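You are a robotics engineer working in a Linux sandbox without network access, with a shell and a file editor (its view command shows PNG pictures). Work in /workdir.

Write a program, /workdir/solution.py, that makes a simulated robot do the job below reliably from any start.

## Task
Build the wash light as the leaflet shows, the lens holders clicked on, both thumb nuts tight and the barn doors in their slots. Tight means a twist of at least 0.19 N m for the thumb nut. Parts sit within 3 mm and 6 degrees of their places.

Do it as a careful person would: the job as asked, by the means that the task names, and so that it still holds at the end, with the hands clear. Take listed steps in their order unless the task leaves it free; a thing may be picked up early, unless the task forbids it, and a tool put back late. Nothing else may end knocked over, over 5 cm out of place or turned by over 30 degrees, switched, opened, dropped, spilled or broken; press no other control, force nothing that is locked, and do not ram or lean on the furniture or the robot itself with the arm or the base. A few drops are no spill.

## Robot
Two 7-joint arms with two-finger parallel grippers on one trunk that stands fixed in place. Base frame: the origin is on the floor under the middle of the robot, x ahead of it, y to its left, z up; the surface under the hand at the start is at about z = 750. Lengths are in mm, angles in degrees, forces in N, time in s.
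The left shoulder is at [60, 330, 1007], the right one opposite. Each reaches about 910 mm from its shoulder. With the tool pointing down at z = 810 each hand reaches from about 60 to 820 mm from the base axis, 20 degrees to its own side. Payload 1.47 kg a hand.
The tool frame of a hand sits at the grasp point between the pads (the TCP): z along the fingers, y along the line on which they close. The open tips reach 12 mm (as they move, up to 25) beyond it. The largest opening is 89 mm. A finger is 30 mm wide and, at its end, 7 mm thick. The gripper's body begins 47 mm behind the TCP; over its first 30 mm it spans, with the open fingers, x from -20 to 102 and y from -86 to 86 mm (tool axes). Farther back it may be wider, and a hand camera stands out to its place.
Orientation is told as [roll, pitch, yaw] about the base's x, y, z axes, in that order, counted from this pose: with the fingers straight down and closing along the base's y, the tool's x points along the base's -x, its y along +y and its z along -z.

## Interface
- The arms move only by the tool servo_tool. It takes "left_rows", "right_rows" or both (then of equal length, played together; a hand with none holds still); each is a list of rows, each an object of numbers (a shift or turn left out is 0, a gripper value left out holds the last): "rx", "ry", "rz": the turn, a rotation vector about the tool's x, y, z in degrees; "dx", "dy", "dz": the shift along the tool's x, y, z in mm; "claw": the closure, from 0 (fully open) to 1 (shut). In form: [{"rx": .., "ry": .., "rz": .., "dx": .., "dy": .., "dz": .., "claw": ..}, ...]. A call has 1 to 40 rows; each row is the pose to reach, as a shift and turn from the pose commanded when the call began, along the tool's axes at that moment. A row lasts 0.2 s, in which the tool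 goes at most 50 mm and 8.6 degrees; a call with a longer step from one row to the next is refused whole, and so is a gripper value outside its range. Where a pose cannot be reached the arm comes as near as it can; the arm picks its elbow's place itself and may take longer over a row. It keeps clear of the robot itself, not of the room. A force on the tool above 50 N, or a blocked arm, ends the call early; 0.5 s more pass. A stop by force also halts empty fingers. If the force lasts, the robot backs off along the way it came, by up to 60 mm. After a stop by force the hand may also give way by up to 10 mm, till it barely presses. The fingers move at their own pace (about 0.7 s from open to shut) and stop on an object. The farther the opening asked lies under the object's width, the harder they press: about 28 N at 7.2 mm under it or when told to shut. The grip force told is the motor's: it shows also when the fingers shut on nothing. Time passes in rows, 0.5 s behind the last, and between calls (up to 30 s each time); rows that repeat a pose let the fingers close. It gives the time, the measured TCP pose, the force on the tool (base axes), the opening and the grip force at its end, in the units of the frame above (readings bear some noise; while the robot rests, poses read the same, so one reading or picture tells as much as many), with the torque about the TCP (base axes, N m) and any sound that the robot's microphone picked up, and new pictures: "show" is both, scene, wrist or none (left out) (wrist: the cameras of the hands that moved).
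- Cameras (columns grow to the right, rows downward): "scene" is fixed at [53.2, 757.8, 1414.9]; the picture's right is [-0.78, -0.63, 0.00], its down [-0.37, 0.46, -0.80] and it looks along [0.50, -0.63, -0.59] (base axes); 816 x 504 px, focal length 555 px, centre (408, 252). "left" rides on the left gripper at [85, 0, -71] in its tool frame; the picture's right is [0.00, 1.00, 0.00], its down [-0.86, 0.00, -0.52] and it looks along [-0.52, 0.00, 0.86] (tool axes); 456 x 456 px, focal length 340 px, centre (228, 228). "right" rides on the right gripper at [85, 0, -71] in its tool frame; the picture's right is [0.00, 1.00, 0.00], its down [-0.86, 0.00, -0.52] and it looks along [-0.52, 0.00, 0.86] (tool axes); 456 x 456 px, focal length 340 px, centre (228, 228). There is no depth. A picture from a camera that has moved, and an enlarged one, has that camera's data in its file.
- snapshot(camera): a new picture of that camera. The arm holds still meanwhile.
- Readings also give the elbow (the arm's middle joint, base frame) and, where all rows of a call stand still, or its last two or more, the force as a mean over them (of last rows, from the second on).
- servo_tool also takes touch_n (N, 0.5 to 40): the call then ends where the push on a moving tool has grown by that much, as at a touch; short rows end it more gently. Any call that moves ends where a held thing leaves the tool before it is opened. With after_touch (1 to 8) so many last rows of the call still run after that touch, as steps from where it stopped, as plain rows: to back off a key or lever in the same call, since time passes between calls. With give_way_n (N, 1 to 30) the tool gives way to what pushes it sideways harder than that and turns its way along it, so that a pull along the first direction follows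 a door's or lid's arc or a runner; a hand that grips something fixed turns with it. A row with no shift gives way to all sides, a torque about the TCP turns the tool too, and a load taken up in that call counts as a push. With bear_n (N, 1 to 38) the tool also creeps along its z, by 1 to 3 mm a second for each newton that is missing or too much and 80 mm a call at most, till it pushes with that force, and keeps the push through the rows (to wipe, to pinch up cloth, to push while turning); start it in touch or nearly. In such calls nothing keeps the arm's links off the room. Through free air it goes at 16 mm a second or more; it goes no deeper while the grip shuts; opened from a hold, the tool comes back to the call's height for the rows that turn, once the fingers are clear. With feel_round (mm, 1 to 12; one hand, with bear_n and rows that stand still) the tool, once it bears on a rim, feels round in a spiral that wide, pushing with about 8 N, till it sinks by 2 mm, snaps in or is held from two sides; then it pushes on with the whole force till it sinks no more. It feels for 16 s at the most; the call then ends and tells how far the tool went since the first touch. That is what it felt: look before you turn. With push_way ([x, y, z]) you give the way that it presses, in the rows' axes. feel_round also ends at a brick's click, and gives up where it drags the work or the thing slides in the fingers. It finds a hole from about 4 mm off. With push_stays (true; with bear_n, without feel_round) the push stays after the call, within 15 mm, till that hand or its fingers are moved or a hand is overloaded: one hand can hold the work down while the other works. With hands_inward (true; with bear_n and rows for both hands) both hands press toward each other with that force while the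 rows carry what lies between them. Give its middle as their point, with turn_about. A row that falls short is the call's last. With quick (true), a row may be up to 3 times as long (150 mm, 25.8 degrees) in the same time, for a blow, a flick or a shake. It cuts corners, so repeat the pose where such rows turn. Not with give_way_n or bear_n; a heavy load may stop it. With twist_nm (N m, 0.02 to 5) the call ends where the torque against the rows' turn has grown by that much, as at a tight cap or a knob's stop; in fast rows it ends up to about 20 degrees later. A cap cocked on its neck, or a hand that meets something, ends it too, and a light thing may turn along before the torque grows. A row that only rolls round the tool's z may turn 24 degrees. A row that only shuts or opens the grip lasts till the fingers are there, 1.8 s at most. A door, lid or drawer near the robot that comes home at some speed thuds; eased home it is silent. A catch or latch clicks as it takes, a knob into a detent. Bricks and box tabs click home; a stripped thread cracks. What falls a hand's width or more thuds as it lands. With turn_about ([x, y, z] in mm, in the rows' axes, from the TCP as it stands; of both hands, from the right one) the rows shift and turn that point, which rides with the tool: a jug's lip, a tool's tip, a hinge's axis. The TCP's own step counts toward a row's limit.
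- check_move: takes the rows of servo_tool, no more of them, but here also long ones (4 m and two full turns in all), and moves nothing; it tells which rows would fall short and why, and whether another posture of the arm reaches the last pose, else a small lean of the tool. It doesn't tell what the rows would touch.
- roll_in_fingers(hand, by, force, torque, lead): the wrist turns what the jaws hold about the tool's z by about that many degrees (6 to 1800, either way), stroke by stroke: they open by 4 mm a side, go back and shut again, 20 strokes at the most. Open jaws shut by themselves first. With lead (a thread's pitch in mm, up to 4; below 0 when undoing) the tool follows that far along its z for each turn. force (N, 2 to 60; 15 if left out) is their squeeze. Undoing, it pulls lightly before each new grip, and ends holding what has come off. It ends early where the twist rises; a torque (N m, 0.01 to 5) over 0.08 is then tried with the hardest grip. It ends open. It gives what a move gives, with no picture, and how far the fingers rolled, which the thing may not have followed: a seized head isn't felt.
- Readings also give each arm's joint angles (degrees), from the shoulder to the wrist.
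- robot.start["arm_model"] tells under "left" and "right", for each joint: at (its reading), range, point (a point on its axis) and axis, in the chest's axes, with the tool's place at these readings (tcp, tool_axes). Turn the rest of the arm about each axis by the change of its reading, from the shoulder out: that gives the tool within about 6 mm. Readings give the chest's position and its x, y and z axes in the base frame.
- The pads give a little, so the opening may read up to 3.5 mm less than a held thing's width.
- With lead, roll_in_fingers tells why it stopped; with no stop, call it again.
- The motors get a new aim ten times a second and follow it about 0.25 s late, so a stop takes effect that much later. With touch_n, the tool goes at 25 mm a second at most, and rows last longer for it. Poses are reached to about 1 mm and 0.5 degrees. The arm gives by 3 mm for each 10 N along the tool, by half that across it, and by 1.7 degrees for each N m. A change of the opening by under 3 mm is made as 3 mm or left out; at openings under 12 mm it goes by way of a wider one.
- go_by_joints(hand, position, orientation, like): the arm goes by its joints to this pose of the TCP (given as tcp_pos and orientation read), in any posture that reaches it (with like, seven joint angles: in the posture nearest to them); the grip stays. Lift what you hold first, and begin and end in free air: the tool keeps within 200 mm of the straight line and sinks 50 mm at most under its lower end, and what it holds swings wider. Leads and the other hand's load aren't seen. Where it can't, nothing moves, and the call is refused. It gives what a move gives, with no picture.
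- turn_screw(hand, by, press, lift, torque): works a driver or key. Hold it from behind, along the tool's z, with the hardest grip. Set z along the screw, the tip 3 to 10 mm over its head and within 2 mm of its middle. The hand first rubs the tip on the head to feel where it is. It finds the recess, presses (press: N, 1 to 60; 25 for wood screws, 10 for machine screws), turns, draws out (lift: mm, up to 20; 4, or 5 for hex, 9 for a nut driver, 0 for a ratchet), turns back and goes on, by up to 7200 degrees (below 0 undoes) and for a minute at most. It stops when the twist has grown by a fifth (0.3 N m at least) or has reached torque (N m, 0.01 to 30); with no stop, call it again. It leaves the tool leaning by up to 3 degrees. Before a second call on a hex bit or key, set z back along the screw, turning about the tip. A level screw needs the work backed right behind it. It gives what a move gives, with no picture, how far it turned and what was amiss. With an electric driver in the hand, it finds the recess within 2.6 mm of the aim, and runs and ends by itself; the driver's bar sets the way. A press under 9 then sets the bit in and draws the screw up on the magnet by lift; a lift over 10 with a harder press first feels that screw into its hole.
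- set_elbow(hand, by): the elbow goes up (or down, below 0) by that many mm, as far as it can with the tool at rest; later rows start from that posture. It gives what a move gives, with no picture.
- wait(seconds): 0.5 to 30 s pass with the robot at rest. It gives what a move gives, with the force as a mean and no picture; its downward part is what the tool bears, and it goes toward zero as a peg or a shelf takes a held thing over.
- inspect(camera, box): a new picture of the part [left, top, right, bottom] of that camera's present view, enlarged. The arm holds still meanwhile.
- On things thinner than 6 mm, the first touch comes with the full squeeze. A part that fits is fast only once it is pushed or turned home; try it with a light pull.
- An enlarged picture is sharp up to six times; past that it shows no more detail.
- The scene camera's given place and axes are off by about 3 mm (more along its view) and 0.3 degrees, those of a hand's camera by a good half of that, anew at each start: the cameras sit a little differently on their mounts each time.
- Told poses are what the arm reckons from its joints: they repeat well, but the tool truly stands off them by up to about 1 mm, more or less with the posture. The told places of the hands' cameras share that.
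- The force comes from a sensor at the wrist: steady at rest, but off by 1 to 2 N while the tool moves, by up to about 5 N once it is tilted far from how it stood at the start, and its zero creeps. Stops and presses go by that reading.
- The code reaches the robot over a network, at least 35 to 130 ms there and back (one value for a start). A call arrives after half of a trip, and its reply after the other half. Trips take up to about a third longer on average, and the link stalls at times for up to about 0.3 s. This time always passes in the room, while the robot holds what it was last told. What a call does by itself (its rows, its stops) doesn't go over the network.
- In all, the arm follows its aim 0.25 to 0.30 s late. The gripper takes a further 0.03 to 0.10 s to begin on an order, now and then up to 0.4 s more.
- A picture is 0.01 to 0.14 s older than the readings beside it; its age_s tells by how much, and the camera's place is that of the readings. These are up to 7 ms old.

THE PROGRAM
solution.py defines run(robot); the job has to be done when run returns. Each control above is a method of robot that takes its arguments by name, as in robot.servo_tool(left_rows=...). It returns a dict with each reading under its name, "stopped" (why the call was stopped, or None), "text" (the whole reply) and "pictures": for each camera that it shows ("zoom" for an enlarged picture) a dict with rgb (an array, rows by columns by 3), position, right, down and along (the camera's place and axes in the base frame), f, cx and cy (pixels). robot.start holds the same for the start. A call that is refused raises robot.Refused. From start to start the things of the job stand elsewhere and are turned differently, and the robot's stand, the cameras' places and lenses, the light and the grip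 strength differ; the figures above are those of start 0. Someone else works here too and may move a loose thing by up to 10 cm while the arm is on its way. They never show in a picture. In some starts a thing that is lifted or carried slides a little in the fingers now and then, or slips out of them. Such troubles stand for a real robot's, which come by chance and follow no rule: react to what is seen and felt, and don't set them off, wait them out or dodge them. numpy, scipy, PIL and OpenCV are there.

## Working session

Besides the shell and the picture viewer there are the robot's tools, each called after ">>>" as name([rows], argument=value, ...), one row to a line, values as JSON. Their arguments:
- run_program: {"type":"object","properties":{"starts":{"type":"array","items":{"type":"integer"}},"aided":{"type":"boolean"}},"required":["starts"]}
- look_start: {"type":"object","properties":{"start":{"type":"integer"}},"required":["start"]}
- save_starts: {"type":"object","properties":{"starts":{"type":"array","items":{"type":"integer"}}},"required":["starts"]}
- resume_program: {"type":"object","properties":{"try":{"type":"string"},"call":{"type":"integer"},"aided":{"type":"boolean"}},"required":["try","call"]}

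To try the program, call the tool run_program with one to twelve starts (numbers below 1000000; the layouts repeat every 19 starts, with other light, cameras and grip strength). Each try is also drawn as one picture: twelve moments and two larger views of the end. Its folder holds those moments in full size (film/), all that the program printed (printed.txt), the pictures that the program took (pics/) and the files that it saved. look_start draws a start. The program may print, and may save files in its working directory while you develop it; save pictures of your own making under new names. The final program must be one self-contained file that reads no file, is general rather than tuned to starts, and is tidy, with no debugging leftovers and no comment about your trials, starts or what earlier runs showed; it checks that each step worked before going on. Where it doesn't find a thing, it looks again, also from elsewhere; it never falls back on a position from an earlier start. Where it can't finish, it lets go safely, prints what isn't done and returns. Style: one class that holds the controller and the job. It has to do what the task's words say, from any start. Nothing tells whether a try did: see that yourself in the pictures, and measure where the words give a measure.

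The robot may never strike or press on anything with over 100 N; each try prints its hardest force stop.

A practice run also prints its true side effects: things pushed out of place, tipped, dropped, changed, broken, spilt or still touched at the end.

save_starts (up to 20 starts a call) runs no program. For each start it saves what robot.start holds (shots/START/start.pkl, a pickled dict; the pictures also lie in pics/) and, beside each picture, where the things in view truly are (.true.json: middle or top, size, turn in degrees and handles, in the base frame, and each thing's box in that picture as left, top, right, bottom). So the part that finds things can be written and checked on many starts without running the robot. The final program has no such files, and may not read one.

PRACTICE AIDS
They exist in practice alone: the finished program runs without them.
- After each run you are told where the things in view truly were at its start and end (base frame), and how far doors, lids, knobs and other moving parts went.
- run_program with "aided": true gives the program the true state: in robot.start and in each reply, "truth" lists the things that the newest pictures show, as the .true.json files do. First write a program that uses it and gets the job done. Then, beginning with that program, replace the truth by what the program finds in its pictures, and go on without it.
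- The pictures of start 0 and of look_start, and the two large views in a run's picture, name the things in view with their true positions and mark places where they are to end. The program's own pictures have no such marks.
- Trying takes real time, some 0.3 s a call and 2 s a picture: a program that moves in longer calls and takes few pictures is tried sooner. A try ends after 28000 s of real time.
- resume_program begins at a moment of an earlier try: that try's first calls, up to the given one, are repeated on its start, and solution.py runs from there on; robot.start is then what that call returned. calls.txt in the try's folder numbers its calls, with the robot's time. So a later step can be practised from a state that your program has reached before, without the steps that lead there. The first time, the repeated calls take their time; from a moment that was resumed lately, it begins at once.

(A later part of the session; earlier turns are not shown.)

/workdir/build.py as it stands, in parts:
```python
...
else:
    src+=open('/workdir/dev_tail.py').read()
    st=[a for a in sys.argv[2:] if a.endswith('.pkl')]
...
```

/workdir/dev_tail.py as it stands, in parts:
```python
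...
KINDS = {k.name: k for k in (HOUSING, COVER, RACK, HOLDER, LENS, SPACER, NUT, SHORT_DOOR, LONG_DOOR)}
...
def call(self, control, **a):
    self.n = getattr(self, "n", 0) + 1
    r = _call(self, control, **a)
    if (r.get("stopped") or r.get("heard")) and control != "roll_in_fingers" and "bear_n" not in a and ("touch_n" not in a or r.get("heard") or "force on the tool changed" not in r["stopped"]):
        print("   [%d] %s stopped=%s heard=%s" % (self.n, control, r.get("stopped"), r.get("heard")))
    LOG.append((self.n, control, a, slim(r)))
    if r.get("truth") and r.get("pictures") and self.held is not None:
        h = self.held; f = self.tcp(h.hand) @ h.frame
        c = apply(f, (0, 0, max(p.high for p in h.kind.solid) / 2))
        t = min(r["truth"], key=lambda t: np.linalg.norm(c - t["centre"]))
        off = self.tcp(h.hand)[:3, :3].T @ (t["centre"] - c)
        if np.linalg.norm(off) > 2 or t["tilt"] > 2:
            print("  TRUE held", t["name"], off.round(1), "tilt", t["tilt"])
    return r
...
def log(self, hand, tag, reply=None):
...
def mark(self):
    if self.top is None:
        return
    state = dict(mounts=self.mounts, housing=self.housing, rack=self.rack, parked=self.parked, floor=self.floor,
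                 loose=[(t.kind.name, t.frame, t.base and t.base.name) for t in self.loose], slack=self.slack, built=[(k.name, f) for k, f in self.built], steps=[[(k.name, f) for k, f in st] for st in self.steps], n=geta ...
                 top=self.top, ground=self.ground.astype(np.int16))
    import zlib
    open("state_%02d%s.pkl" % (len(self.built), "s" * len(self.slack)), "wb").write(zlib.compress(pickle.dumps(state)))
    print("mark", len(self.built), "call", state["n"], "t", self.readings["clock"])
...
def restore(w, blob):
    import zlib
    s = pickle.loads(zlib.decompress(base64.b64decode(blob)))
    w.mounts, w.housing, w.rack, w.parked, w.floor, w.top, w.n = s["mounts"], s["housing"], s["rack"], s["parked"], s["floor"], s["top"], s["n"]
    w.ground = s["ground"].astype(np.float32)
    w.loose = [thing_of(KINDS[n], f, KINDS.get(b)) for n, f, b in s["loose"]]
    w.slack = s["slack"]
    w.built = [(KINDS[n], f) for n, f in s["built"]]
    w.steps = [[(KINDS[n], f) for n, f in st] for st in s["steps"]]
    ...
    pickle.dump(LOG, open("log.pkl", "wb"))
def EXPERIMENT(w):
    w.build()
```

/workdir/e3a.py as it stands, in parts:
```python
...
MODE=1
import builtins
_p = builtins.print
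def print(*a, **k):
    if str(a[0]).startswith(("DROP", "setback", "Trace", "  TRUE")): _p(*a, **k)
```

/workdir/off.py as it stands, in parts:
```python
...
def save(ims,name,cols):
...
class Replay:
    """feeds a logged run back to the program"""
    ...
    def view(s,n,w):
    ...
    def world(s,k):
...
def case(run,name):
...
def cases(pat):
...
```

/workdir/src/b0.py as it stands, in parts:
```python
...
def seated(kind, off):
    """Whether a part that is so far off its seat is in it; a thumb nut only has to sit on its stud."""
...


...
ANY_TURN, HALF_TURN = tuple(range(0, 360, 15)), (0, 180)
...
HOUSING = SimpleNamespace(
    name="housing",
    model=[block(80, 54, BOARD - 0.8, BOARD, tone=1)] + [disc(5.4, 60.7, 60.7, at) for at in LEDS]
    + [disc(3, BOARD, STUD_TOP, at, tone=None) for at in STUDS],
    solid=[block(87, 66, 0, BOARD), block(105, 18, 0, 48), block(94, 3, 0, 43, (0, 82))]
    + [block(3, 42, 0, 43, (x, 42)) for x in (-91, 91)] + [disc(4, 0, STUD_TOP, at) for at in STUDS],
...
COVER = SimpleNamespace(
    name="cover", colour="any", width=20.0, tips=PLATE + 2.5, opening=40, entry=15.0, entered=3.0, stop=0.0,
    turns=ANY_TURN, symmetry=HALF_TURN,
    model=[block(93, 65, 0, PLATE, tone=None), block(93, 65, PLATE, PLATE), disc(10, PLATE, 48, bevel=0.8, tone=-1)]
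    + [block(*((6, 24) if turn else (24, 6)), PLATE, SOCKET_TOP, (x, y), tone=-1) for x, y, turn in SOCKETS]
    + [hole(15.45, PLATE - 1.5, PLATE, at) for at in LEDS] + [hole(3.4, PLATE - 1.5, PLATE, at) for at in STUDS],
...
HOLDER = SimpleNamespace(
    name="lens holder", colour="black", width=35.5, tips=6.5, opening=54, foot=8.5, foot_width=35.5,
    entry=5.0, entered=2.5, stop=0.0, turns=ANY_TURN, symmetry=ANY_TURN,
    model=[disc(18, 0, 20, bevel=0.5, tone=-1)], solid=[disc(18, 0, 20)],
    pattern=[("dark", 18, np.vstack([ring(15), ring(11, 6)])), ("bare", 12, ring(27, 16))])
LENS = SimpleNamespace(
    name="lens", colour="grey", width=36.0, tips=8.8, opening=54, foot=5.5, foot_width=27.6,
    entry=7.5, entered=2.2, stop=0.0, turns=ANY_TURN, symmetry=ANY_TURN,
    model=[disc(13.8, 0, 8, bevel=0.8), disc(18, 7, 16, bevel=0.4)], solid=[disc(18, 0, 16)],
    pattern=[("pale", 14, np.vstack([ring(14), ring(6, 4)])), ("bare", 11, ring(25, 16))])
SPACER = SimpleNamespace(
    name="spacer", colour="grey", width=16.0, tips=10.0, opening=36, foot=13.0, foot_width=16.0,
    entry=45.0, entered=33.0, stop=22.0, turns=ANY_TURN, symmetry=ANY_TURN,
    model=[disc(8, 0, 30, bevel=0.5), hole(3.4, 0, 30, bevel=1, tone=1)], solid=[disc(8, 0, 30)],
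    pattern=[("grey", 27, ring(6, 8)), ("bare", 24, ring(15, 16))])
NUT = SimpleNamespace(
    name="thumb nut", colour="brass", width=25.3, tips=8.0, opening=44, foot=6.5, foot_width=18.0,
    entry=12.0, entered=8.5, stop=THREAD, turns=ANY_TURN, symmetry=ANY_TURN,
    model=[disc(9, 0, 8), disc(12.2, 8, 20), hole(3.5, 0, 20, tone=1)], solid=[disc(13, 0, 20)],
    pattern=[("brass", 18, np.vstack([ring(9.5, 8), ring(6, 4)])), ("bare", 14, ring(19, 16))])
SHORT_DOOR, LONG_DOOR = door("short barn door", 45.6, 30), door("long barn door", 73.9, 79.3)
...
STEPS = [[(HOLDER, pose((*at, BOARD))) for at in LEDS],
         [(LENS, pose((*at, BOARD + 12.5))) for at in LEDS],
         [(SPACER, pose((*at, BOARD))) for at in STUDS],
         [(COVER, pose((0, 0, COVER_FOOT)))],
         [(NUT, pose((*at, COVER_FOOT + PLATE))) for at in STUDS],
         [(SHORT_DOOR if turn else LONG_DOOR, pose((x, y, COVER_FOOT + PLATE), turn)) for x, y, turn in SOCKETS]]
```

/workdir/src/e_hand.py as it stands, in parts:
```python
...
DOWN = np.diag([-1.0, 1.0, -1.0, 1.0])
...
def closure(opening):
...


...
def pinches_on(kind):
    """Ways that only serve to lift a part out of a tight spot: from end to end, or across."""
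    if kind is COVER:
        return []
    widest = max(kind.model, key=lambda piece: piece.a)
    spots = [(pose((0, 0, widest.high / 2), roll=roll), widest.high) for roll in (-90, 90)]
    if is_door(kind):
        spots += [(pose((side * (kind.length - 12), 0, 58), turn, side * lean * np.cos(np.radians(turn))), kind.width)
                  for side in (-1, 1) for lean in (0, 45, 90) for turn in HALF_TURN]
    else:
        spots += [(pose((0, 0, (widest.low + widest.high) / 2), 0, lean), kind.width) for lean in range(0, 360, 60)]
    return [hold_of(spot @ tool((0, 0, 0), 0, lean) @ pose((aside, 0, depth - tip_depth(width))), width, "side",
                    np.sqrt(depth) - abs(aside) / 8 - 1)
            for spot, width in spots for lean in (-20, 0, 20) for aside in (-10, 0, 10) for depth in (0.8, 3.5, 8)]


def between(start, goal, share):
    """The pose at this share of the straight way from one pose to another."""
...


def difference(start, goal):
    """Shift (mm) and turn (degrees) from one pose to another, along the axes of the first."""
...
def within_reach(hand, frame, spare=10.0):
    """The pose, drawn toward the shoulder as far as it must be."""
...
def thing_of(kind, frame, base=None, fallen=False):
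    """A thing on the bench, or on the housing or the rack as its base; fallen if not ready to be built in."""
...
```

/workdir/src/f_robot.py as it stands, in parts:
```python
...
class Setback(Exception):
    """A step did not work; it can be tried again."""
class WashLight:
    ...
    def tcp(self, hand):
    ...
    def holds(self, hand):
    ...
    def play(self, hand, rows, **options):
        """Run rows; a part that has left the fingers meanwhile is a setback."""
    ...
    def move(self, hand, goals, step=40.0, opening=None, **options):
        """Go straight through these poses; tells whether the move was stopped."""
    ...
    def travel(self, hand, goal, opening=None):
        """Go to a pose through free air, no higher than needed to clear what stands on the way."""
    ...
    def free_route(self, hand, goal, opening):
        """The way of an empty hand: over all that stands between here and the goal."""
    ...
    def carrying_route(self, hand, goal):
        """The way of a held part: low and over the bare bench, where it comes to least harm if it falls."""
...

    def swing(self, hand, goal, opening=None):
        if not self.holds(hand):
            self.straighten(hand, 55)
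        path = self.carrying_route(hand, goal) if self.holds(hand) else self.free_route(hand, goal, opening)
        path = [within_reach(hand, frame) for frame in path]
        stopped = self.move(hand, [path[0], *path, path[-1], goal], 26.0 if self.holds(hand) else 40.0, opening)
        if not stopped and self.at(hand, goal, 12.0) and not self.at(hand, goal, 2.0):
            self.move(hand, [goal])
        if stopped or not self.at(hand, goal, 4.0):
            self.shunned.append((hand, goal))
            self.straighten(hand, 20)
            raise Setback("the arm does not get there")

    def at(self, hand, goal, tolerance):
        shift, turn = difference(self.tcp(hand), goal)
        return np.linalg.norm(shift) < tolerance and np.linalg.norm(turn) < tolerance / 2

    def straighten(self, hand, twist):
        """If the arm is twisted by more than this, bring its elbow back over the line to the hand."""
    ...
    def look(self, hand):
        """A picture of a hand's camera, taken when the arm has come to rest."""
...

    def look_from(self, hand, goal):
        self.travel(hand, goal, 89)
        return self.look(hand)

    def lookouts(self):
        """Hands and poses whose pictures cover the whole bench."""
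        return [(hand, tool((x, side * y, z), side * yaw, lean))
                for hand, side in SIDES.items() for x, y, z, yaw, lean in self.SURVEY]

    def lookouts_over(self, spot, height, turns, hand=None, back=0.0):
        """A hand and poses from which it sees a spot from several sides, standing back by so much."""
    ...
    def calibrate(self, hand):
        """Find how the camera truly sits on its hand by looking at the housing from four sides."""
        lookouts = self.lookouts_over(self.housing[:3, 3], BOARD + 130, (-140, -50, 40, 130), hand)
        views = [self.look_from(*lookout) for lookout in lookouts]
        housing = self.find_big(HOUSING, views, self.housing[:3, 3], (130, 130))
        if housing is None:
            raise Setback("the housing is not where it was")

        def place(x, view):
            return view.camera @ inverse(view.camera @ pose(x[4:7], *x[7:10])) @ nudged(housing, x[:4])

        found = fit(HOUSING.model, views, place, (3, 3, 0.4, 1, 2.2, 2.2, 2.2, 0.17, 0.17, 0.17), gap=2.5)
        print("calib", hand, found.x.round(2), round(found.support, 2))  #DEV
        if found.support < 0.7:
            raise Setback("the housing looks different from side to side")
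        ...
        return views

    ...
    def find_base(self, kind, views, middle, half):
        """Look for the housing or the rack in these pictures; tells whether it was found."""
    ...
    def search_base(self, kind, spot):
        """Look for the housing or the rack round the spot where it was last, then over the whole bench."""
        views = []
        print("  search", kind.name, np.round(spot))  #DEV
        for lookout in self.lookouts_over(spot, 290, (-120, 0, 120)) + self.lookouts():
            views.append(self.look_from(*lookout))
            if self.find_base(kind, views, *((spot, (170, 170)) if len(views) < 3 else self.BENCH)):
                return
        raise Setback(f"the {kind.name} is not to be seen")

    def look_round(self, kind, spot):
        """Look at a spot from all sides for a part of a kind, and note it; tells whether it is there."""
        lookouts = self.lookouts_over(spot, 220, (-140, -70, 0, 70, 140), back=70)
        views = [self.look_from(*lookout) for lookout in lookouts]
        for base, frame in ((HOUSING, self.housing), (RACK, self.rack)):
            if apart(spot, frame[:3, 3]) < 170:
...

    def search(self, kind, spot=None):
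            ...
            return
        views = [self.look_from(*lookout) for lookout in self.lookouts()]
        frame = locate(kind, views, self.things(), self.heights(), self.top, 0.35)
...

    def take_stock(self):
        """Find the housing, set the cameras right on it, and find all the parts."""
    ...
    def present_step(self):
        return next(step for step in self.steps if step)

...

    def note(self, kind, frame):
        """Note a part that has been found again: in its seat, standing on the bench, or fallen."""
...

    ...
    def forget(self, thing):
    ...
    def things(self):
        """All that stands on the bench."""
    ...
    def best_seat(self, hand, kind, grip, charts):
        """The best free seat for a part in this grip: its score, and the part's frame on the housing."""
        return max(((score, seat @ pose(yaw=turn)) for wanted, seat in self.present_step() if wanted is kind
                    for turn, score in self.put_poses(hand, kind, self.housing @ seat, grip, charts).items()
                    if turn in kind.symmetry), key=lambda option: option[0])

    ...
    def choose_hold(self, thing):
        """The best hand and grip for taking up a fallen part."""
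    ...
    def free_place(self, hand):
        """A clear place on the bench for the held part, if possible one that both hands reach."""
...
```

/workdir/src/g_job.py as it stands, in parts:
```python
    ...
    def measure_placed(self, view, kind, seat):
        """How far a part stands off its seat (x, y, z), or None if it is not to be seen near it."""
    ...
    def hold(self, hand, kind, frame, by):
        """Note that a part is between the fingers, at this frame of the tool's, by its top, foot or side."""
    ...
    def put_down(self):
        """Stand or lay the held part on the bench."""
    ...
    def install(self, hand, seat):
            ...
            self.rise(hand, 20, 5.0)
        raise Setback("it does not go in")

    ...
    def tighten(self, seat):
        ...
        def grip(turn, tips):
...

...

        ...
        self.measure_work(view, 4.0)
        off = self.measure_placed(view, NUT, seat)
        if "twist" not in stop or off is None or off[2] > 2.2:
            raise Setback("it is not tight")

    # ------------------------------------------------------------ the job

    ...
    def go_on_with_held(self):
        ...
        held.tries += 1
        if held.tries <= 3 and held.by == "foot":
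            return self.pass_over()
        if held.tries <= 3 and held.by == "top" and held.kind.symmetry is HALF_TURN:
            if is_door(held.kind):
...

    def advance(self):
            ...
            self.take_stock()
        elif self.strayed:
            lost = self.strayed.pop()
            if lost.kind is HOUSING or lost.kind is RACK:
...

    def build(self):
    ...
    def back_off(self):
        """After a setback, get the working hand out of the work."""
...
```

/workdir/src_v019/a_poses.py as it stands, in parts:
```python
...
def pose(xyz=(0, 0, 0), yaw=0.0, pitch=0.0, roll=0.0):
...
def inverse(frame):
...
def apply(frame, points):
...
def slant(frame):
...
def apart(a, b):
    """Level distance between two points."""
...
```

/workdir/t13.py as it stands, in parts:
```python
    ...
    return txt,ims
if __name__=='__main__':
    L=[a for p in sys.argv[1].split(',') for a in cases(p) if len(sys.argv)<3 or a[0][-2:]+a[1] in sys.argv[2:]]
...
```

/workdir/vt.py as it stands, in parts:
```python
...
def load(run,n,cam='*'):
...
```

```bash
cd /workdir && cat > ed.py <<'EOF'
def sub(f,a,b,n=1):
    s=open(f).read();assert s.count(a)>=1,(f,a);assert n==0 or s.count(a)==n,(f,a,s.count(a));open(f,'w').write(s.replace(a,b))
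def cut(f,a,b,new):
    s=open(f).read();i=s.index(a);j=s.index(b,i) if b else len(s);open(f,'w').write(s[:i]+new+s[j:])
H='src/e_hand.py';L='src/e_locate.py';F='src/f_robot.py';G='src/g_job.py';B='src/b0.py';C='src/c_vision.py';D='src/d_find.py'
EOF
python3 - <<'EOF'
from ed import *
cut(F,'    def swing(','    def at(','''    def swing(self, hand, goal, opening=None):
        if self.holds(hand):
            path = [within_reach(hand, frame) for frame in self.carrying_route(hand, goal)]
            stopped = self.move(hand, [path[0], *path], 26.0) or self.move(hand, [goal], 5.0, touch_n=10)
        else:
            self.straighten(hand, 55)
            path = [within_reach(hand, frame) for frame in self.free_route(hand, goal, opening)]
            stopped = self.move(hand, [path[0], *path, path[-1], goal], 40.0, opening)
        if not stopped and self.at(hand, goal, 12.0) and not self.at(hand, goal, 2.0):
            self.move(hand, [goal])
        if stopped and self.top is not None:
            self.strayed += [base for base in self.things()[:2] if apart(base.frame[:3, 3], goal[:3, 3]) < 200]
        if stopped or not self.at(hand, goal, 4.0):
            self.shunned.append((hand, goal))
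            self.straighten(hand, 20)
            raise Setback("the arm does not get there")

''')
cut(F,'    def look_from(','    def lookouts(self)','''    def looks_from(self, lookouts):
        """Pictures from these hands and poses, as far as the arms get there."""
        views = []
        for hand, goal in lookouts:
            try:
                self.travel(hand, goal, None if self.holds(hand) else 89)
                views.append(self.look(hand))
            except Setback:
                self.back_off()
        if not views:
            raise Setback("the arm does not get to where it would look from")
        return views

''')
sub(F,'views = [self.look_from(*lookout) for lookout in lookouts]\n        housing','views = self.looks_from(lookouts)\n        housing')
sub(F,'''        lookouts = self.lookouts_over(spot, 220, (-140, -70, 0, 70, 140), back=70)
        views = [self.look_from(*lookout) for lookout in lookouts]
''','''        views = self.looks_from(self.lookouts_over(spot, 220, (-140, -70, 0, 70, 140), back=70))
''')
sub(F,'views = [self.look_from(*lookout) for lookout in self.lookouts()]','views = self.looks_from(self.lookouts())',2)
cut(F,'''        views = []
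        print("  search", kind.name, np.round''','    def look_round(','''        print("  search", kind.name, np.round(spot))  #DEV
        views = self.looks_from(self.lookouts_over(spot, 290, (-100, 100), self.held and self.held.hand))
        if self.find_base(kind, views, spot, (170, 170)):
            return
        if not self.find_base(kind, views + self.looks_from(self.lookouts()), *self.BENCH):
            raise Setback(f"the {kind.name} is not to be seen")

''')
sub(F,'return next(step for step in self.steps if step)','return next((step for step in self.steps if step), [])')
sub(F,'''    def note(self, kind, frame):''','''    def count_out(self, kind, seat):
        """Note that a part is no longer in its seat."""
        self.built = [(other, place) for other, place in self.built if not np.allclose(place, seat)]
        self.slack = [place for place in self.slack if not np.allclose(place, seat)]
        for step, listed in zip(self.steps, STEPS):
            step += [(other, place) for other, place in listed if np.allclose(place, seat)]
        self.strayed.append(thing_of(kind, self.housing @ seat))

    def note(self, kind, frame):''')
sub(F,'for wanted, seat in self.present_step() if wanted is kind\n','for wanted, seat in sum(self.steps, []) if wanted is kind\n')
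sub(G,'''        raise Setback("it does not go in")''','''        self.strayed += [thing_of(HOUSING, self.housing)] * (kind is COVER)
        raise Setback("it does not go in")''')
sub(G,'''        elif self.strayed:
''','''        elif self.strayed and self.held and self.held.kind is COVER:
            self.put_down()
        elif self.strayed:
''')
sub(G,'''        off = self.measure_placed(view, NUT, seat)
        if "twist" not in stop or off is None or off[2] > 2.2:
''','''        off = self.measure_placed(view, NUT, seat)
        if not seated(NUT, off):
            self.count_out(NUT, seat)
        if "twist" not in stop or off is None or off[2] > 2.2:
''')
sub(G,'''        if held.tries <= 3 and held.by == "foot":''','''        due = held.tries <= 3 and any(kind is held.kind for kind, _ in self.present_step())
        if due and held.by == "foot":''')
sub(G,'if held.tries <= 3 and held.by == "top" and','if due and held.by == "top" and')
# dev tail
T='dev_tail.py'
sub(T,'t.base and t.base.name) for t in self.loose]','t.base and t.base.name, t.fallen) for t in self.loose]')
sub(T,'thing_of(KINDS[n], f, KINDS.get(b)) for n, f, b in s["loose"]','thing_of(KINDS[n], f, KINDS.get(b), *x) for n, f, b, *x in s["loose"]')
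sub(T,'''        if np.linalg.norm(off) > 2 or t["tilt"] > 2:
            print("  TRUE held", t["name"], off.round(1), "tilt", t["tilt"])''','''        if np.linalg.norm(off) > 2 or abs(t["tilt"] - slant(f)) > 2:
            print("  TRUE held", t["name"], off.round(1), "tilt", t["tilt"], round(slant(f)))''')
sub(T,'''def EXPERIMENT(w):''','''import builtins
FULL = open("full.txt", "w")
SHOW = ("DROP", "Trying", "take up", "  noted", "Not done", "The wash", "Trace", "  TRUE", "   [", "  shown", "  search")
def print(*a):
    builtins.print(*a, file=FULL, flush=True)
    if str(a[0]).startswith(SHOW):
        builtins.print(" ".join(map(str, a))[:1300 if str(a[0]).startswith("Trace") else 130])
def EXPERIMENT(w):''')
EOF
cat > e4.py <<'EOF'
_swing = WashLight.swing
PLAN = {}
def swing(w, hand, goal, opening=None):
    if w.holds(hand) and PLAN.get(w.held.kind.name, 0) and w.held.tries == 0 and getattr(w, "dropped", -1) != len(w.built):
        PLAN[w.held.kind.name] -= 1
        w.dropped = len(w.built)
        share = w.rng.uniform(*SHARE)
        path = [within_reach(hand, f) for f in w.carrying_route(hand, goal)]
        k = max(2, min(int(share * len(path)), len(path) - 1))
        w.move(hand, [path[0], *path[:k - 1]], 26.0)
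        here = w.tcp(hand)
        rows = [dict(zip(("dx", "dy", "dz", "rx", "ry", "rz"), map(float, np.r_[difference(here, between(here, path[k - 1], s))]))) for s in (0.25, 0.5, 0.75, 1)]
        rows[2]["claw"] = closure(w.held.width + 16)
        print("DROP", w.n, w.held.kind.name, "share %.2f" % share, "in housing frame", apply(inverse(w.housing) @ here, w.held.frame[:3, 3]).round())
        w.play(hand, rows)
    return _swing(w, hand, goal, opening)
WashLight.swing = swing
def EXPERIMENT(w):
    w.rng = np.random.default_rng(int(abs(w.readings["left_tcp_pos"][0] * 10 + w.readings["right_tcp_pos"][1] * 70)) + SEED)
    w.PATIENCE = 12
    PLAN.update(DROPS)
    if SKIP:
        w.take_stock()
    for i in SKIP:
        w.steps[i] = []
    w.build()
EOF
cat > m_door.py <<'EOF'
SEED, SHARE, SKIP = 0, (0.25, 0.9), (0, 1, 4)
DROPS = {"short barn door": 1, "long barn door": 1}
EOF
cat > m_small.py <<'EOF'
SEED, SHARE, SKIP = 0, (0.3, 1.0), (3, 4, 5)
DROPS = {"lens holder": 1, "lens": 3, "spacer": 2}
EOF
python3 build.py dev e4.py m_door.py && sed -i 's/for n,f,\*b in t\[.loose.\]/&/' off.py && OMP_NUM_THREADS=1 timeout 550 python3 - <<'EOF'
from off import *
import time
for a in cases('018')+cases('019'):
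    name=a[0][-2:]+a[1]
    if name not in ('20d4','29d0','29d4','25d0','29d2','20d5','20d2'):continue
    c=case(*a);w=c.w;w.parked=set()
    f,fallen,on=pickle.load(open('/workdir/pics/%s.pkl'%name,'rb'))
    if a[0][:3]=='018':w.loose=[u for u in w.loose if u.kind not in (HOLDER,LENS,SPACER)]
    t=thing_of(c.kind,f,HOUSING if on else None,True);w.loose.append(t);t0=time.time()
    try:
        h=w.choose_hold(t);print(name,c.kind.name,h.hand,h.by,round(h.score,1),h.width,h.opening,round(slant(f@h.grip@DOWN)),h.grip[:3,3].round(),round(time.time()-t0,1))
        w.readings[h.hand+'_grip_width']=h.width;w.forget(t);w.hold(h.hand,t.kind,inverse(h.grip),h.by);t0=time.time();p=w.free_place(h.hand);print('   place',p[:3,3].round(),round(slant(p)),round(time.time()-t0,1))
    except Setback as s:print(name,s)
EOF
```

```text
1937 lines
20d2 long barn door right top 19.0 2.0 18.0 1 [-8.  0. 67.] 0.0
   place [340. 300. 750.] 0 0.1
20d4 no hand can get hold of the long barn door
20d5 short barn door left foot 16.9 40.0 56.0 2 [ 0. 21. -4.] 0.0
   place [329. 245. 753.] 90 0.1
29d0 thumb nut left side 8.8 25.3 41.3 7 [19.  0. 25.] 0.4
   place [432. 196. 761.] 60 0.1
29d2 long barn door right foot 9.1 40.0 47.0 30 [ 0. 26.  2.] 0.1
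   place [365. 260. 753.] 75 0.1
29d4 short barn door left side 7.1 71.6 87.6 9 [ 5. 14. 36.] 0.1
   place [365. 249. 768.] 90 0.1
25d0 no hand can get hold of the lens
```

```bash
cd /workdir && python3 - <<'EOF'
from ed import *
sub(H,'''                  for side in (-1, 1) for lean in (0, 45, 90) for turn in HALF_TURN]
''','''                  for side in (-1, 1) for lean in (0, 45, 90) for turn in HALF_TURN]
        spots += [(pose((x, 0, 42.5), roll=roll), 58.3) for x in (-50, 50) for roll in (-90, 90) if kind is LONG_DOOR]
''')
EOF
python3 build.py dev e4.py m_door.py
```

```text
1938 lines
```

>>> run_program(starts=[20,23,26,29], aided=true)

```text
start 20: the program ran to its end; ended at 1635 s after 518 calls; force stops 0; side effects: none; picture: runs/020_start20/film.png
truly, at the start (base frame, mm): wash light housing middle [421.0, 57.0, 800.0], turned -87.0 degrees; frosted lens middle [244.0, -38.0, 758.0], turned 17.0 degrees; frosted lens middle [267.0, -203.0, 758.0], turned -45.0 degrees; frosted lens middle [466.0, -87.0, 758.0], turned 100.0 degrees; frosted lens middle [351.0, -91.0, 758.0], turned 133.0 degrees; front cover middle [561.0, 381.0, 774.0], turned 1.0 degrees; cover spacer middle [323.0, 196.0, 765.0], turned -83.0 degrees; cover spacer middle [489.0, 226.0, 765.0], turned -146.0 degrees; long barn door middle [567.0, -247.0, 800.0], turned -93.0 degrees; long barn door middle [527.0, -245.0, 800.0], turned -93.0 degrees; short barn door middle [486.0, -243.0, 800.0], turned -93.0 degrees; short barn door middle [446.0, -240.0, 800.0], turned -93.0 degrees; lens holder middle [253.0, 87.0, 760.0], turned 163.0 degrees; lens holder middle [396.0, 314.0, 760.0], turned -171.0 degrees; lens holder middle [260.0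, 303.0, 760.0], turned -57.0 degrees; lens holder middle [568.0, 106.0, 760.0], turned -85.0 degrees
truly, at the end (base frame, mm): wash light housing middle [421.0, 57.0, 800.0], turned -87.0 degrees; frosted lens middle [267.0, -203.0, 758.0], turned -45.0 degrees; front cover middle [410.0, 56.0, 829.0], turned 93.0 degrees; long barn door middle [567.0, -247.0, 800.0], turned -93.0 degrees; long barn door middle [448.0, -124.0, 826.0], turned -95.0 degrees; short barn door middle [486.0, -243.0, 800.0], turned -93.0 degrees; short barn door middle [446.0, -240.0, 800.0], turned -93.0 degrees; lens holder middle [396.0, 314.0, 760.0], turned -171.0 degrees; lens holder middle [260.0, 303.0, 760.0], turned -57.0 degrees; lens holder middle [568.0, 106.0, 760.0], turned -85.0 degrees; thumb nut middle [538.0, -121.0, 760.0], turned 89.0 degrees
DROP 100 long barn door share 0.72 in housing frame [116.  39. 115.]
Trying again: it slipped out of the fingers.
  search long barn door [440. -37. 902.]
Trying again: the long barn door is not to be seen.
  search long barn door False
Trying again: the long barn door is not to be seen.
  search long barn door False
Trying again: the long barn door is not to be seen.
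  search long barn door False
Trying again: the long barn door is not to be seen.
  search long barn door False
Trying again: the long barn door is not to be seen.
  search long barn door False
Trying again: the long barn door is not to be seen.
  search long barn door False
Trying again: the long barn door is not to be seen.
  search long barn door False
Trying again: the long barn door is not to be seen.
  search long barn door False
Trying again: the long barn door is not to be seen.
  search long barn door False
Trying again: the long barn door is not to be seen.
  search long barn door False
Trying again: the long barn door is not to be seen.
Not done: long barn door not built in, long barn door not built in, short barn door not built in, short barn door not built in

start 23: the program ran to its end; ended at 592 s after 245 calls; force stops 0; side effects: none; picture: runs/020_start23/film.png
truly, at the start (base frame, mm): wash light housing middle [493.0, 179.0, 800.0], turned 26.0 degrees; frosted lens middle [420.0, -91.0, 758.0], turned -97.0 degrees; frosted lens middle [355.0, -178.0, 758.0], turned -174.0 degrees; frosted lens middle [297.0, -273.0, 758.0], turned -154.0 degrees; frosted lens middle [418.0, -26.0, 758.0], turned 92.0 degrees; front cover middle [604.0, 430.0, 774.0], turned 35.0 degrees; cover spacer middle [367.0, -76.0, 765.0], turned -94.0 degrees; cover spacer middle [350.0, 425.0, 765.0], turned -69.0 degrees; long barn door middle [613.0, -192.0, 800.0], turned -86.0 degrees; long barn door middle [573.0, -195.0, 800.0], turned -86.0 degrees; short barn door middle [532.0, -197.0, 800.0], turned -86.0 degrees; short barn door middle [492.0, -200.0, 800.0], turned -86.0 degrees; lens holder middle [276.0, 48.0, 760.0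], turned 9.0 degrees; lens holder middle [394.0, 512.0, 760.0], turned 163.0 degrees; lens holder middle [296.0, 227.0, 760.0], turned 15.0 degrees; lens holder middle [311.0, 294.0, 760.0], turned -130.0 degrees
truly, at the end (base frame, mm): wash light housing middle [493.0, 179.0, 800.0], turned 26.0 degrees; frosted lens middle [297.0, -273.0, 758.0], turned -154.0 degrees; front cover middle [499.0, 170.0, 829.0], turned 26.0 degrees; long barn door middle [526.0, 114.0, 870.0], turned -154.0 degrees; short barn door middle [621.0, 97.0, 752.0], turned -71.0 degrees; lens holder middle [394.0, 512.0, 760.0], turned 163.0 degrees; thumb nut middle [480.0, -42.0, 760.0], turned -150.0 degrees
DROP 100 long barn door share 0.74 in housing frame [  4. -98. 114.]
Trying again: it slipped out of the fingers.
  search long barn door [536. 108. 899.]
  noted long barn door [603.  80. 752.] tilt 91
take up long barn door left side 2.2 58 74 slant 20
  search long barn door [599.  20. 779.]
  noted long barn door [595.  25. 752.] tilt 92
take up long barn door left foot 17.6 40 56 slant 2
  shown [-0.68  1.93 -0.25 -0.19 -0.16] 0.66 267
DROP 183 short barn door share 0.77 in housing frame [  29. -127.  174.]
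   [184] servo_tool stopped=None heard=thud
Trying again: it slipped out of the fingers.
  search short barn door [585.  94. 962.]
  noted short barn door [621.  97. 752.] tilt 92
Trying again: no hand can get hold of the short barn door.
  search short barn door [621.  97. 752.]
  noted short barn door [621.  97. 752.] tilt 92
Trying again: no hand can get hold of the short barn door.
  search short barn door [621.  97. 752.]
  noted short barn door [621.  97. 752.] tilt 92
Trying again: no hand can get hold of the short barn door.
  search short barn door [621.  97. 752.]
  noted short barn door [621.  97. 752.] tilt 92
Trying again: no hand can get hold of the short barn door.
  search short barn door [621.  97. 752.]
  noted short barn door [621.  97. 752.] tilt 92
Trying again: no hand can get hold of the short barn door.
  search short barn door [621.  97. 752.]
  noted short barn door [621.  97. 752.] tilt 92
Not done: long barn door not built in, short barn door not built in, short barn door not built in

start 26: the program ran to its end; ended at 755 s after 308 calls; force stops 0; side effects: none; picture: runs/020_start26/film.png
truly, at the start (base frame, mm): wash light housing middle [575.0, 154.0, 800.0], turned -178.0 degrees; frosted lens middle [350.0, 170.0, 758.0], turned -95.0 degrees; frosted lens middle [347.0, -200.0, 758.0], turned -120.0 degrees; frosted lens middle [425.0, -66.0, 758.0], turned -36.0 degrees; frosted lens middle [466.0, -250.0, 758.0], turned -55.0 degrees; front cover middle [515.0, 490.0, 774.0], turned -114.0 degrees; cover spacer middle [352.0, 440.0, 765.0], turned -107.0 degrees; cover spacer middle [378.0, 61.0, 765.0], turned -140.0 degrees; long barn door middle [653.0, -134.0, 800.0], turned -73.0 degrees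; long barn door middle [614.0, -146.0, 800.0], turned -73.0 degrees; short barn door middle [575.0, -158.0, 800.0], turned -73.0 degrees; short barn door middle [537.0, -169.0, 800.0], turned -73.0 degrees; lens holder middle [340.0, 382.0, 760.0], turned 33.0 degrees; lens holder middle [589.0, 323.0, 760.0], turned -90.0 degrees; lens holder middle [394.0, 255.0, 760.0], turned 159.0 degrees; lens holder middle [424.0, 182.0, 760.0], turned -60.0 degrees
truly, at the end (base frame, mm): wash light housing middle [575.0, 154.0, 800.0], turned -178.0 degrees; frosted lens middle [350.0, 170.0, 758.0], turned -95.0 degrees; front cover middle [575.0, 165.0, 829.0], turned -178.0 degrees; long barn door middle [380.0, 2.0, 752.0], turned -180.0 degrees; long barn door middle [577.0, 102.0, 870.0], turned 2.0 degrees; short barn door middle [573.0, -158.0, 800.0], turned -73.0 degrees; short barn door middle [537.0, -169.0, 800.0], turned -73.0 degrees; lens holder middle [340.0, 382.0, 760.0], turned 33.0 degrees; lens holder middle [589.0, 323.0, 760.0], turned -90.0 degrees; lens holder middle [394.0, 255.0, 760.0], turned 159.0 degrees; lens holder middle [424.0, 182.0, 760.0], turned -60.0 degrees
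DROP 98 long barn door share 0.26 in housing frame [-42. 256. 100.]
Trying again: it slipped out of the fingers.
  search long barn door [626. -64. 886.]
  noted long barn door [ 602. -104.  772.] tilt 88
take up long barn door left side 1.9 58 74 slant 35
  search long barn door [378.  40. 779.]
  noted long barn door [383.  36. 752.] tilt 92
take up long barn door left foot 17.6 40 56 slant 2
  shown [ 0.62  1.25 -0.59 -0.54 -0.05] 0.72 292
Trying again: the housing is not where it was.
  search housing [575. 164. 750.]
  shown [-0.02 -0.74 -0.83  0.45  0.13] 0.65 258
Trying again: the housing is not where it was.
  search housing [575. 164. 750.]
  shown [-0.13 -0.59  0.34 -0.15  0.11] 0.68 271
  TRUE held long barn door [-0.7 -0.1  3.1] tilt 0 0
Trying again: the housing is not where it was.
  search housing [575. 164. 750.]
  TRUE held long barn door [-0.4 -0.3  2.9] tilt 16 16
  TRUE held long barn door [-0.3 -0.   3.3] tilt 15 16
  TRUE held long barn door [-0.9  0.   3.6] tilt 45 45
  shown [-0.54 -0.47  2.45  0.47 -0.  ] 0.68 266
  TRUE held long barn door [-2.  -0.3  7.1] tilt 0 0
Trying again: the housing is not where it was.
  search housing [575. 164. 750.]
  TRUE held long barn door [-1.6 -0.7  7. ] tilt 16 16
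  TRUE held long barn door [-1.2  0.3  7.4] tilt 15 15
  search long barn door [380.  60. 786.]
  noted long barn door [381.  98. 752.] tilt 92
take up long barn door left foot 17.5 40 56 slant 2
Not done: long barn door not built in, short barn door not built in, short barn door not built in

start 29: the program ran to its end; ended at 1089 s after 358 calls; force stops 0; side effects: none; picture: runs/020_start29/film.png
truly, at the start (base frame, mm): wash light housing middle [462.0, 6.0, 800.0], turned -89.0 degrees; frosted lens middle [317.0, -275.0, 758.0], turned -108.0 degrees; frosted lens middle [578.0, -162.0, 758.0], turned 7.0 degrees; frosted lens middle [444.0, -189.0, 758.0], turned -57.0 degrees; frosted lens middle [377.0, -182.0, 758.0], turned 173.0 degrees; front cover middle [580.0, 277.0, 774.0], turned 74.0 degrees; cover spacer middle [580.0, -21.0, 765.0], turned -66.0 degrees; cover spacer middle [407.0, 302.0, 765.0], turned -149.0 degrees; long barn door middle [644.0, -287.0, 800.0], turned -98.0 degrees; long barn door middle [604.0, -282.0, 800.0], turned -98.0 degrees; short barn door middle [563.0, -276.0, 800.0], turned -98.0 degrees; short barn door middle [524.0, -270.0, 800.0], turned -98.0 degrees; lens holder middle [451.0, 152.0, 760.0], turned 119.0 degrees; lens holder middle [280.0, -39.0, 760.0], turned -22.0 degrees; lens holder middle [608.0, 48.0, 760.0], turned -47.0 degrees; lens holder middle [359.0, 205.0, 760.0], turned -168.0 degrees
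truly, at the end (base frame, mm): lens holder middle [608.0, 48.0, 760.0], turned -47.0 degrees; lens holder middle [359.0, 205.0, 760.0], turned -168.0 degrees
DROP 99 long barn door share 0.65 in housing frame [ 66. 125.  57.]
Trying again: it slipped out of the fingers.
  search long barn door [564. -44. 856.]
  noted long barn door [598. -70. 775.] tilt 55
take up long barn door left side 2.7 58 74 slant 45
Trying again: it is not where it was.
  search long barn door [598. -70. 775.]
  noted long barn door [ 650. -138.  797.] tilt 4
take up long barn door right top 20.6 2 18 slant 4
  TRUE held long barn door [-1.5 -0.3 10.5] tilt 45 45
  shown [-1.64  0.45 10.59  0.15  0.09] 0.71 278
Trying again: the housing is not where it was.
  search housing [451.   6. 750.]
  search long barn door [393.   5. 875.]
Trying again: the long barn door is not to be seen.
  search long barn door False
Trying again: the long barn door is not to be seen.
  search long barn door False
Trying again: the long barn door is not to be seen.
  search long barn door False
Trying again: the long barn door is not to be seen.
  search long barn door False
Trying again: the long barn door is not to be seen.
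Not done: long barn door not built in, long barn door not built in, short barn door not built in, short barn door not built in
```

```bash
cd /workdir && ls runs/020_start23 | head -30; grep -h "barn door middle" -o runs/016_start34/*.txt | head -2; sed -n '/^DROP 100/,/^DROP 183/p' runs/020_start23/full.txt | cut -c1-220; echo ======; sed -n '/^DROP/,$p' runs/020_start26/full.txt | grep -v "^  TRUE" | cut -c1-160 | head -40
```

```text
calls.txt
film
film.png
full.txt
log.pkl
pics
printed.txt
solution.py
state_00.pkl
state_01.pkl
state_02.pkl
state_03.pkl
state_04.pkl
DROP 100 long barn door share 0.74 in housing frame [  4. -98. 114.]
Trying again: it slipped out of the fingers.
  search long barn door [536. 108. 899.]
  locate 1.0 [603.  80. 752.] 91
  noted long barn door [603.  80. 752.] tilt 91
take up long barn door left side 2.2 58 74 slant 20
  spot [0.  0.2] 0.91 307
  [120] grip [577.3, 39.3, 776.2] F [1.3, -1.7, 2.6] w 58.4 j [ 18  40  21  97 -44  53 -68] 
  [126] down -14.9 off [  4.8 -14.1] [567.8, 1.8, 802.1] F [0.8, -0.8, 0.0] w 58.4 j [   7   42   32   92  -26   54 -101] 
  search long barn door [599.  20. 779.]
  locate 1.04 [595.  25. 752.] 92
  noted long barn door [595.  25. 752.] tilt 92
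take up long barn door left foot 17.6 40 56 slant 2
  spot [-0.2  0. ] 0.85 357
  [143] grip [575.3, 58.9, 774.9] F [0.2, -2.4, 2.5] w 40.0 j [ 14  38  17  98 -15  48 -22] 
  [152] grip [400.1, -65.9, 1066.6] F [0.2, -0.5, -1.5] w 2.0 j [-13 -26  26 133  59  72  -9] 
  shown [-0.68  1.93 -0.25 -0.19 -0.16] 0.66 267
  work [ 0.02  0.7   0.1  -0.47] 0.97 699 [0.03 0.03 0.07 0.03]
  [169] down -1.5 off [-0.3 -0.3] [525.2, 118.2, 906.1] F [-0.4, -1.4, 0.0] w 2.0 j [ 16  46  44  72 -31  74  34] 
  end -1.5
  placed [ 0.53 -1.51 -4.26  0.07  3.61] 0.92 314 [0.11 0.1  0.25 0.06 0.11]
mark 4 call 173 t 406.5
4 short barn door left [ 493. -199.] 0
  rack [-1.5 -1.2  0.1  0.4] 0.93 583
  rack [-0.1  0.1 -0.6  0.2] 0.91 362
  [181] grip [491.6, -200.3, 832.6] F [1.5, -0.3, 0.1] w 2.0 j [ 46  53   9  61  -8  67 -32] 
DROP 183 short barn door share 0.77 in housing frame [  29. -127.  174.]
======
DROP 98 long barn door share 0.26 in housing frame [-42. 256. 100.]
Trying again: it slipped out of the fingers.
  search long barn door [626. -64. 886.]
  locate 0.71 [ 602. -104.  772.] 88
  locate 0.71 [ 602. -104.  772.] 88
  locate 0.71 [ 602. -104.  772.] 88
  noted long barn door [ 602. -104.  772.] tilt 88
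take up long barn door left side 1.9 58 74 slant 35
  spot [ 0.  -0.7] 0.62 180
  [118] grip [574.6, -51.7, 776.9] F [1.0, 1.0, 1.8] w 58.8 j [ 26  37  10 106  62  16 -92] 
  [124] down -15.0 off [  6.6 -13.6] [419.5, 63.1, 801.8] F [0.6, 0.8, 0.9] w 58.8 j [  36   12    0  133    0   36 -114] 
  search long barn door [378.  40. 779.]
  locate 1.03 [383.  36. 752.] 92
  noted long barn door [383.  36. 752.] tilt 92
take up long barn door left foot 17.6 40 56 slant 2
  spot [-0.4 -0.4] 0.68 237
  [141] grip [401.9, 1.4, 774.7] F [1.3, 1.4, 2.1] w 40.0 j [ 39  19   5 129  -2  30 -17] 
  [151] grip [398.7, -65.4, 1066.4] F [-0.1, -2.2, -1.8] w 2.0 j [-30 -32  38 133  66  80 -12] 
  shown [ 0.62  1.25 -0.59 -0.54 -0.05] 0.72 292
  work [-0.15  0.14  0.05 -0.04] 0.95 545 [0.04 0.04 0.08 0.04]
  [168] down -2.1 off [-0.1  0.2] [575.5, 106.6, 905.1] F [0.3, -1.6, -0.6] w 2.0 j [-113  -58  124   58   44   82   21] 
  end -2.1
  placed [ 0.16 -0.87 -3.75  0.34 -4.48] 0.77 286 [0.11 0.1  0.24 0.05 0.11]
mark 4 call 174 t 427.5
4 long barn door left [ 652. -134.] 16
  rack [ 0.4  0.  -0.2 -0.2] 0.71 369
  rack [ 0.2 -0.3 -0.4  0.2] 0.79 314
  [180] grip [650.6, -129.0, 831.9] F [-0.2, -0.4, -0.3] w 2.0 j [ 24  59  21  56 -10  54 -35] 
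  work [ 0.14 -0.46 -0.19  0.27] 0.62 328 [0.05 0.06 0.14 0.06]
Trying again: the housing is not where it was.
  search housing [575. 164. 750.]
  shown [-0.02 -0.74 -0.83  0.45  0.13] 0.65 258
  work [ 0.4   0.3  -0.69 -0.14] 0.56 320 [0.05 0.05 0.12 0.05]
Trying again: the housing is not where it was.
  search housing [575. 164. 750.]
  shown [-0.13 -0.59  0.34 -0.15  0.11] 0.68 271
  work [ 0.17  0.51 -0.76 -0.15] 0.55 313 [0.05 0.06 0.12 0.05]
Trying again: the housing is not where it was.
  search housing [575. 164. 750.]
  shown [-0.54 -0.47  2.45  0.47 -0.  ] 0.68 266
```

```bash
cd /workdir && sed -n '/^DROP/,$p' runs/020_start20/full.txt | head -14 | cut -c1-160; echo =====; sed -n '/^DROP/,$p' runs/020_start29/full.txt | cut -c1-200 | head -50
```

```text
DROP 100 long barn door share 0.72 in housing frame [116.  39. 115.]
Trying again: it slipped out of the fingers.
  search long barn door [440. -37. 902.]
  locate 0.12 [274. -55. 853.] 176
  locate 0.12 [274. -55. 853.] 176
  locate 0.12 [274. -55. 853.] 176
  locate 0.54 [ 677. -418.  816.] 171
  locate 0.54 [ 677. -418.  816.] 171
  locate 0.54 [ 677. -418.  816.] 171
  locate 0.35 [ 679. -413.  826.] 174
  locate 0.35 [ 679. -413.  826.] 174
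  locate 0.35 [ 679. -413.  826.] 174
Trying again: the long barn door is not to be seen.
  search long barn door False
=====
DROP 99 long barn door share 0.65 in housing frame [ 66. 125.  57.]
Trying again: it slipped out of the fingers.
  search long barn door [564. -44. 856.]
  locate 0.73 [598. -70. 775.] 55
  locate 0.73 [598. -70. 775.] 55
  locate 0.73 [598. -70. 775.] 55
  noted long barn door [598. -70. 775.] tilt 55
take up long barn door left side 2.7 58 74 slant 45
  spot [-0.6  0.6] 0.26 108
Trying again: it is not where it was.
  search long barn door [598. -70. 775.]
  locate 0.77 [ 650. -138.  797.] 4
  locate 0.77 [ 650. -138.  797.] 4
  locate 0.77 [ 650. -138.  797.] 4
  noted long barn door [ 650. -138.  797.] tilt 4
take up long barn door right top 20.6 2 18 slant 4
  spot [-0.   1.1 -0.2  0.2] 0.47 217
  [135] grip [648.1, -136.6, 830.8] F [2.5, -0.4, -0.4] w 2.0 j [  8  35  13  93 -12  50 -60] 
  TRUE held long barn door [-1.5 -0.3 10.5] tilt 45 45
  shown [-1.64  0.45 10.59  0.15  0.09] 0.71 278
  work [ 0.18  0.1  -0.03 -0.07] 0.93 578 [0.04 0.05 0.09 0.04]
  [153] down -1.6 off [ 0.1 -0.8] [392.5, 6.3, 916.7] F [0.7, 0.1, -0.6] w 2.0 j [ 32   4  14 121  -1  55 -45] 
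  end -1.6
  placed [-2.7   0.32 -6.46 -0.16  3.74] 0.96 327 [0.11 0.1  0.28 0.05 0.1 ]
  work [-1.09 -0.12 -2.45 -0.3 ] 0.55 335 [0.05 0.06 0.15 0.05]
Trying again: the housing is not where it was.
  search housing [451.   6. 750.]
  search long barn door [393.   5. 875.]
  locate 0.55 [388.   5. 869.] 4
  locate 0.55 [388.   5. 869.] 4
  locate 0.55 [388.   5. 869.] 4
  locate 0.53 [ 825. -314.  820.] 7
  locate 0.57 [ 794. -312.  819.] 3
  locate 0.57 [ 794. -312.  819.] 3
  locate 0.29 [ 844. -313.  824.] 175
  locate 0.3 [ 834. -312.  824.] 175
  locate 0.3 [ 844. -313.  824.] 175
Trying again: the long barn door is not to be seen.
  search long barn door False
  locate 0.48 [ 819. -316.  812.] 3
  locate 0.51 [ 815. -312.  837.] 178
  locate 0.51 [ 815. -312.  837.] 178
  locate 0.31 [ 728. -415.  806.] 4
  locate 0.31 [ 728. -415.  806.] 4
  locate 0.31 [ 728. -415.  806.] 4
Trying again: the long barn door is not to be seen.
  search long barn door False
  locate 0.62 [ 819. -314.  816.] 5
  locate 0.62 [ 819. -314.  816.] 5
  locate 0.62 [ 819. -314.  816.] 5
```

```bash
cd /workdir && python3 - <<'EOF'
import pickle,glob
for d in ['016_start34','016_start39','016_start52','015_start20','020_start23','020_start26','020_start29']:
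    L=pickle.load(open('runs/'+d+'/log.pkl','rb'))
    seen={}
    for n,c,a,r in L:
        for t in r.get('truth',[]):
            if ('door' in t['name'] and 860<t['centre'][2]<880) or ('cover'in t['name'] and 'front' in t['name'] and 820<t['centre'][2]<835):
                seen[(t['name'],round(t['centre'][0]/20),round(t['centre'][1]/20))]=(n,t['centre'],t['tilt'])
    print(d,[(k[0][:5],*v) for k,v in seen.items()])
EOF
grep -A3 "  end" runs/016_start34/printed.txt | tail -22 | cut -c1-150
```

```text
016_start34 [('front', 339, [661.0, 103.0, 829.0], 0), ('long ', 339, [717.0, 119.0, 875.0], 0), ('short', 339, [636.0, 185.0, 875.0], 0), ('short', 339, [686.0, 20.0, 875.0], 0), ('long ', 339, [606.0, 86.0, 875.0], 0)]
016_start39 [('front', 325, [409.0, 57.0, 829.0], 0), ('long ', 325, [351.0, 55.0, 875.0], 0), ('short', 325, [406.0, 143.0, 875.0], 0), ('long ', 325, [469.0, 58.0, 875.0], 3), ('short', 325, [413.0, -30.0, 875.0], 0)]
016_start52 []
015_start20 []
020_start23 [('front', 244, [499.0, 170.0, 829.0], 5), ('long ', 244, [526.0, 114.0, 870.0], 5)]
020_start26 [('front', 280, [575.0, 165.0, 829.0], 5), ('long ', 280, [577.0, 102.0, 870.0], 5)]
020_start29 [('front', 355, [451.0, 6.0, 829.0], 5), ('long ', 355, [389.0, 5.0, 870.0], 6)]
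  placed [-0.85 -0.05  4.72 -0.   -0.  ] 0.85 64 [0.15 0.28 0.79 0.3  0.01]
mark 13 call 265 t 781.0
  work [ 0.36  0.25 -0.45 -0.04] 0.95 484 [0.03 0.04 0.06 0.03]
--
  end -0.4
  placed [-1.01  0.09 -0.41 -0.03  1.18] 0.95 263 [0.08 0.15 0.31 0.05 0.09]
mark 14 call 293 t 994.0
14 short barn door left [ 595. -172.] 16 180 0
--
  end -0.7
  placed [ 0.9  -1.59 -1.16 -0.14  1.19] 0.73 144 [0.21 0.17 0.44 0.15 0.17]
mark 15 call 307 t 1023.8
15 short barn door right [ 634. -170.] 16 0 0
--
  end -0.3
  placed [-0.64  1.29 -1.73  0.19 -1.44] 0.68 135 [0.11 0.16 0.33 0.14 0.14]
mark 16 call 324 t 1061.8
16 long barn door right [ 714. -165.] 0 0 0
--
  end 2.6
  placed [-0.83 -0.95 -0.22 -0.    1.13] 0.84 233 [0.1  0.13 0.37 0.06 0.11]
The wash light is built.
```

```bash
cd /workdir && cat > t18.py <<'EOF'
from off import *
import sys
def views(run,ns,k):
    r=Replay(run);w=r.world(k);return r,w,[r.view(n,w) for n in ns]
def pics(run,a,b):
    r=Replay(run);return [n for n in sorted(r.pic) if a<=n<=b]
if __name__=='__main__':
    ims=[]
    for spec in sys.argv[2:]:
        run,a,b=spec.split(':');r=Replay(run)
        for n in pics(run,int(a),int(b)):
            im=np.array(Image.open(r.pic[n]).convert('RGB'));im=cv2.resize(im,(380,380));cv2.putText(im,run[-2:]+':%d'%n,(5,18),0,0.6,(255,0,0),2);ims.append(im)
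    save(ims,sys.argv[1],4)
EOF
python3 t18.py h6 020_start20:103:109 020_start23:188:192 020_start26:181:184 020_start29:154:157
```

```text
(no output)
```

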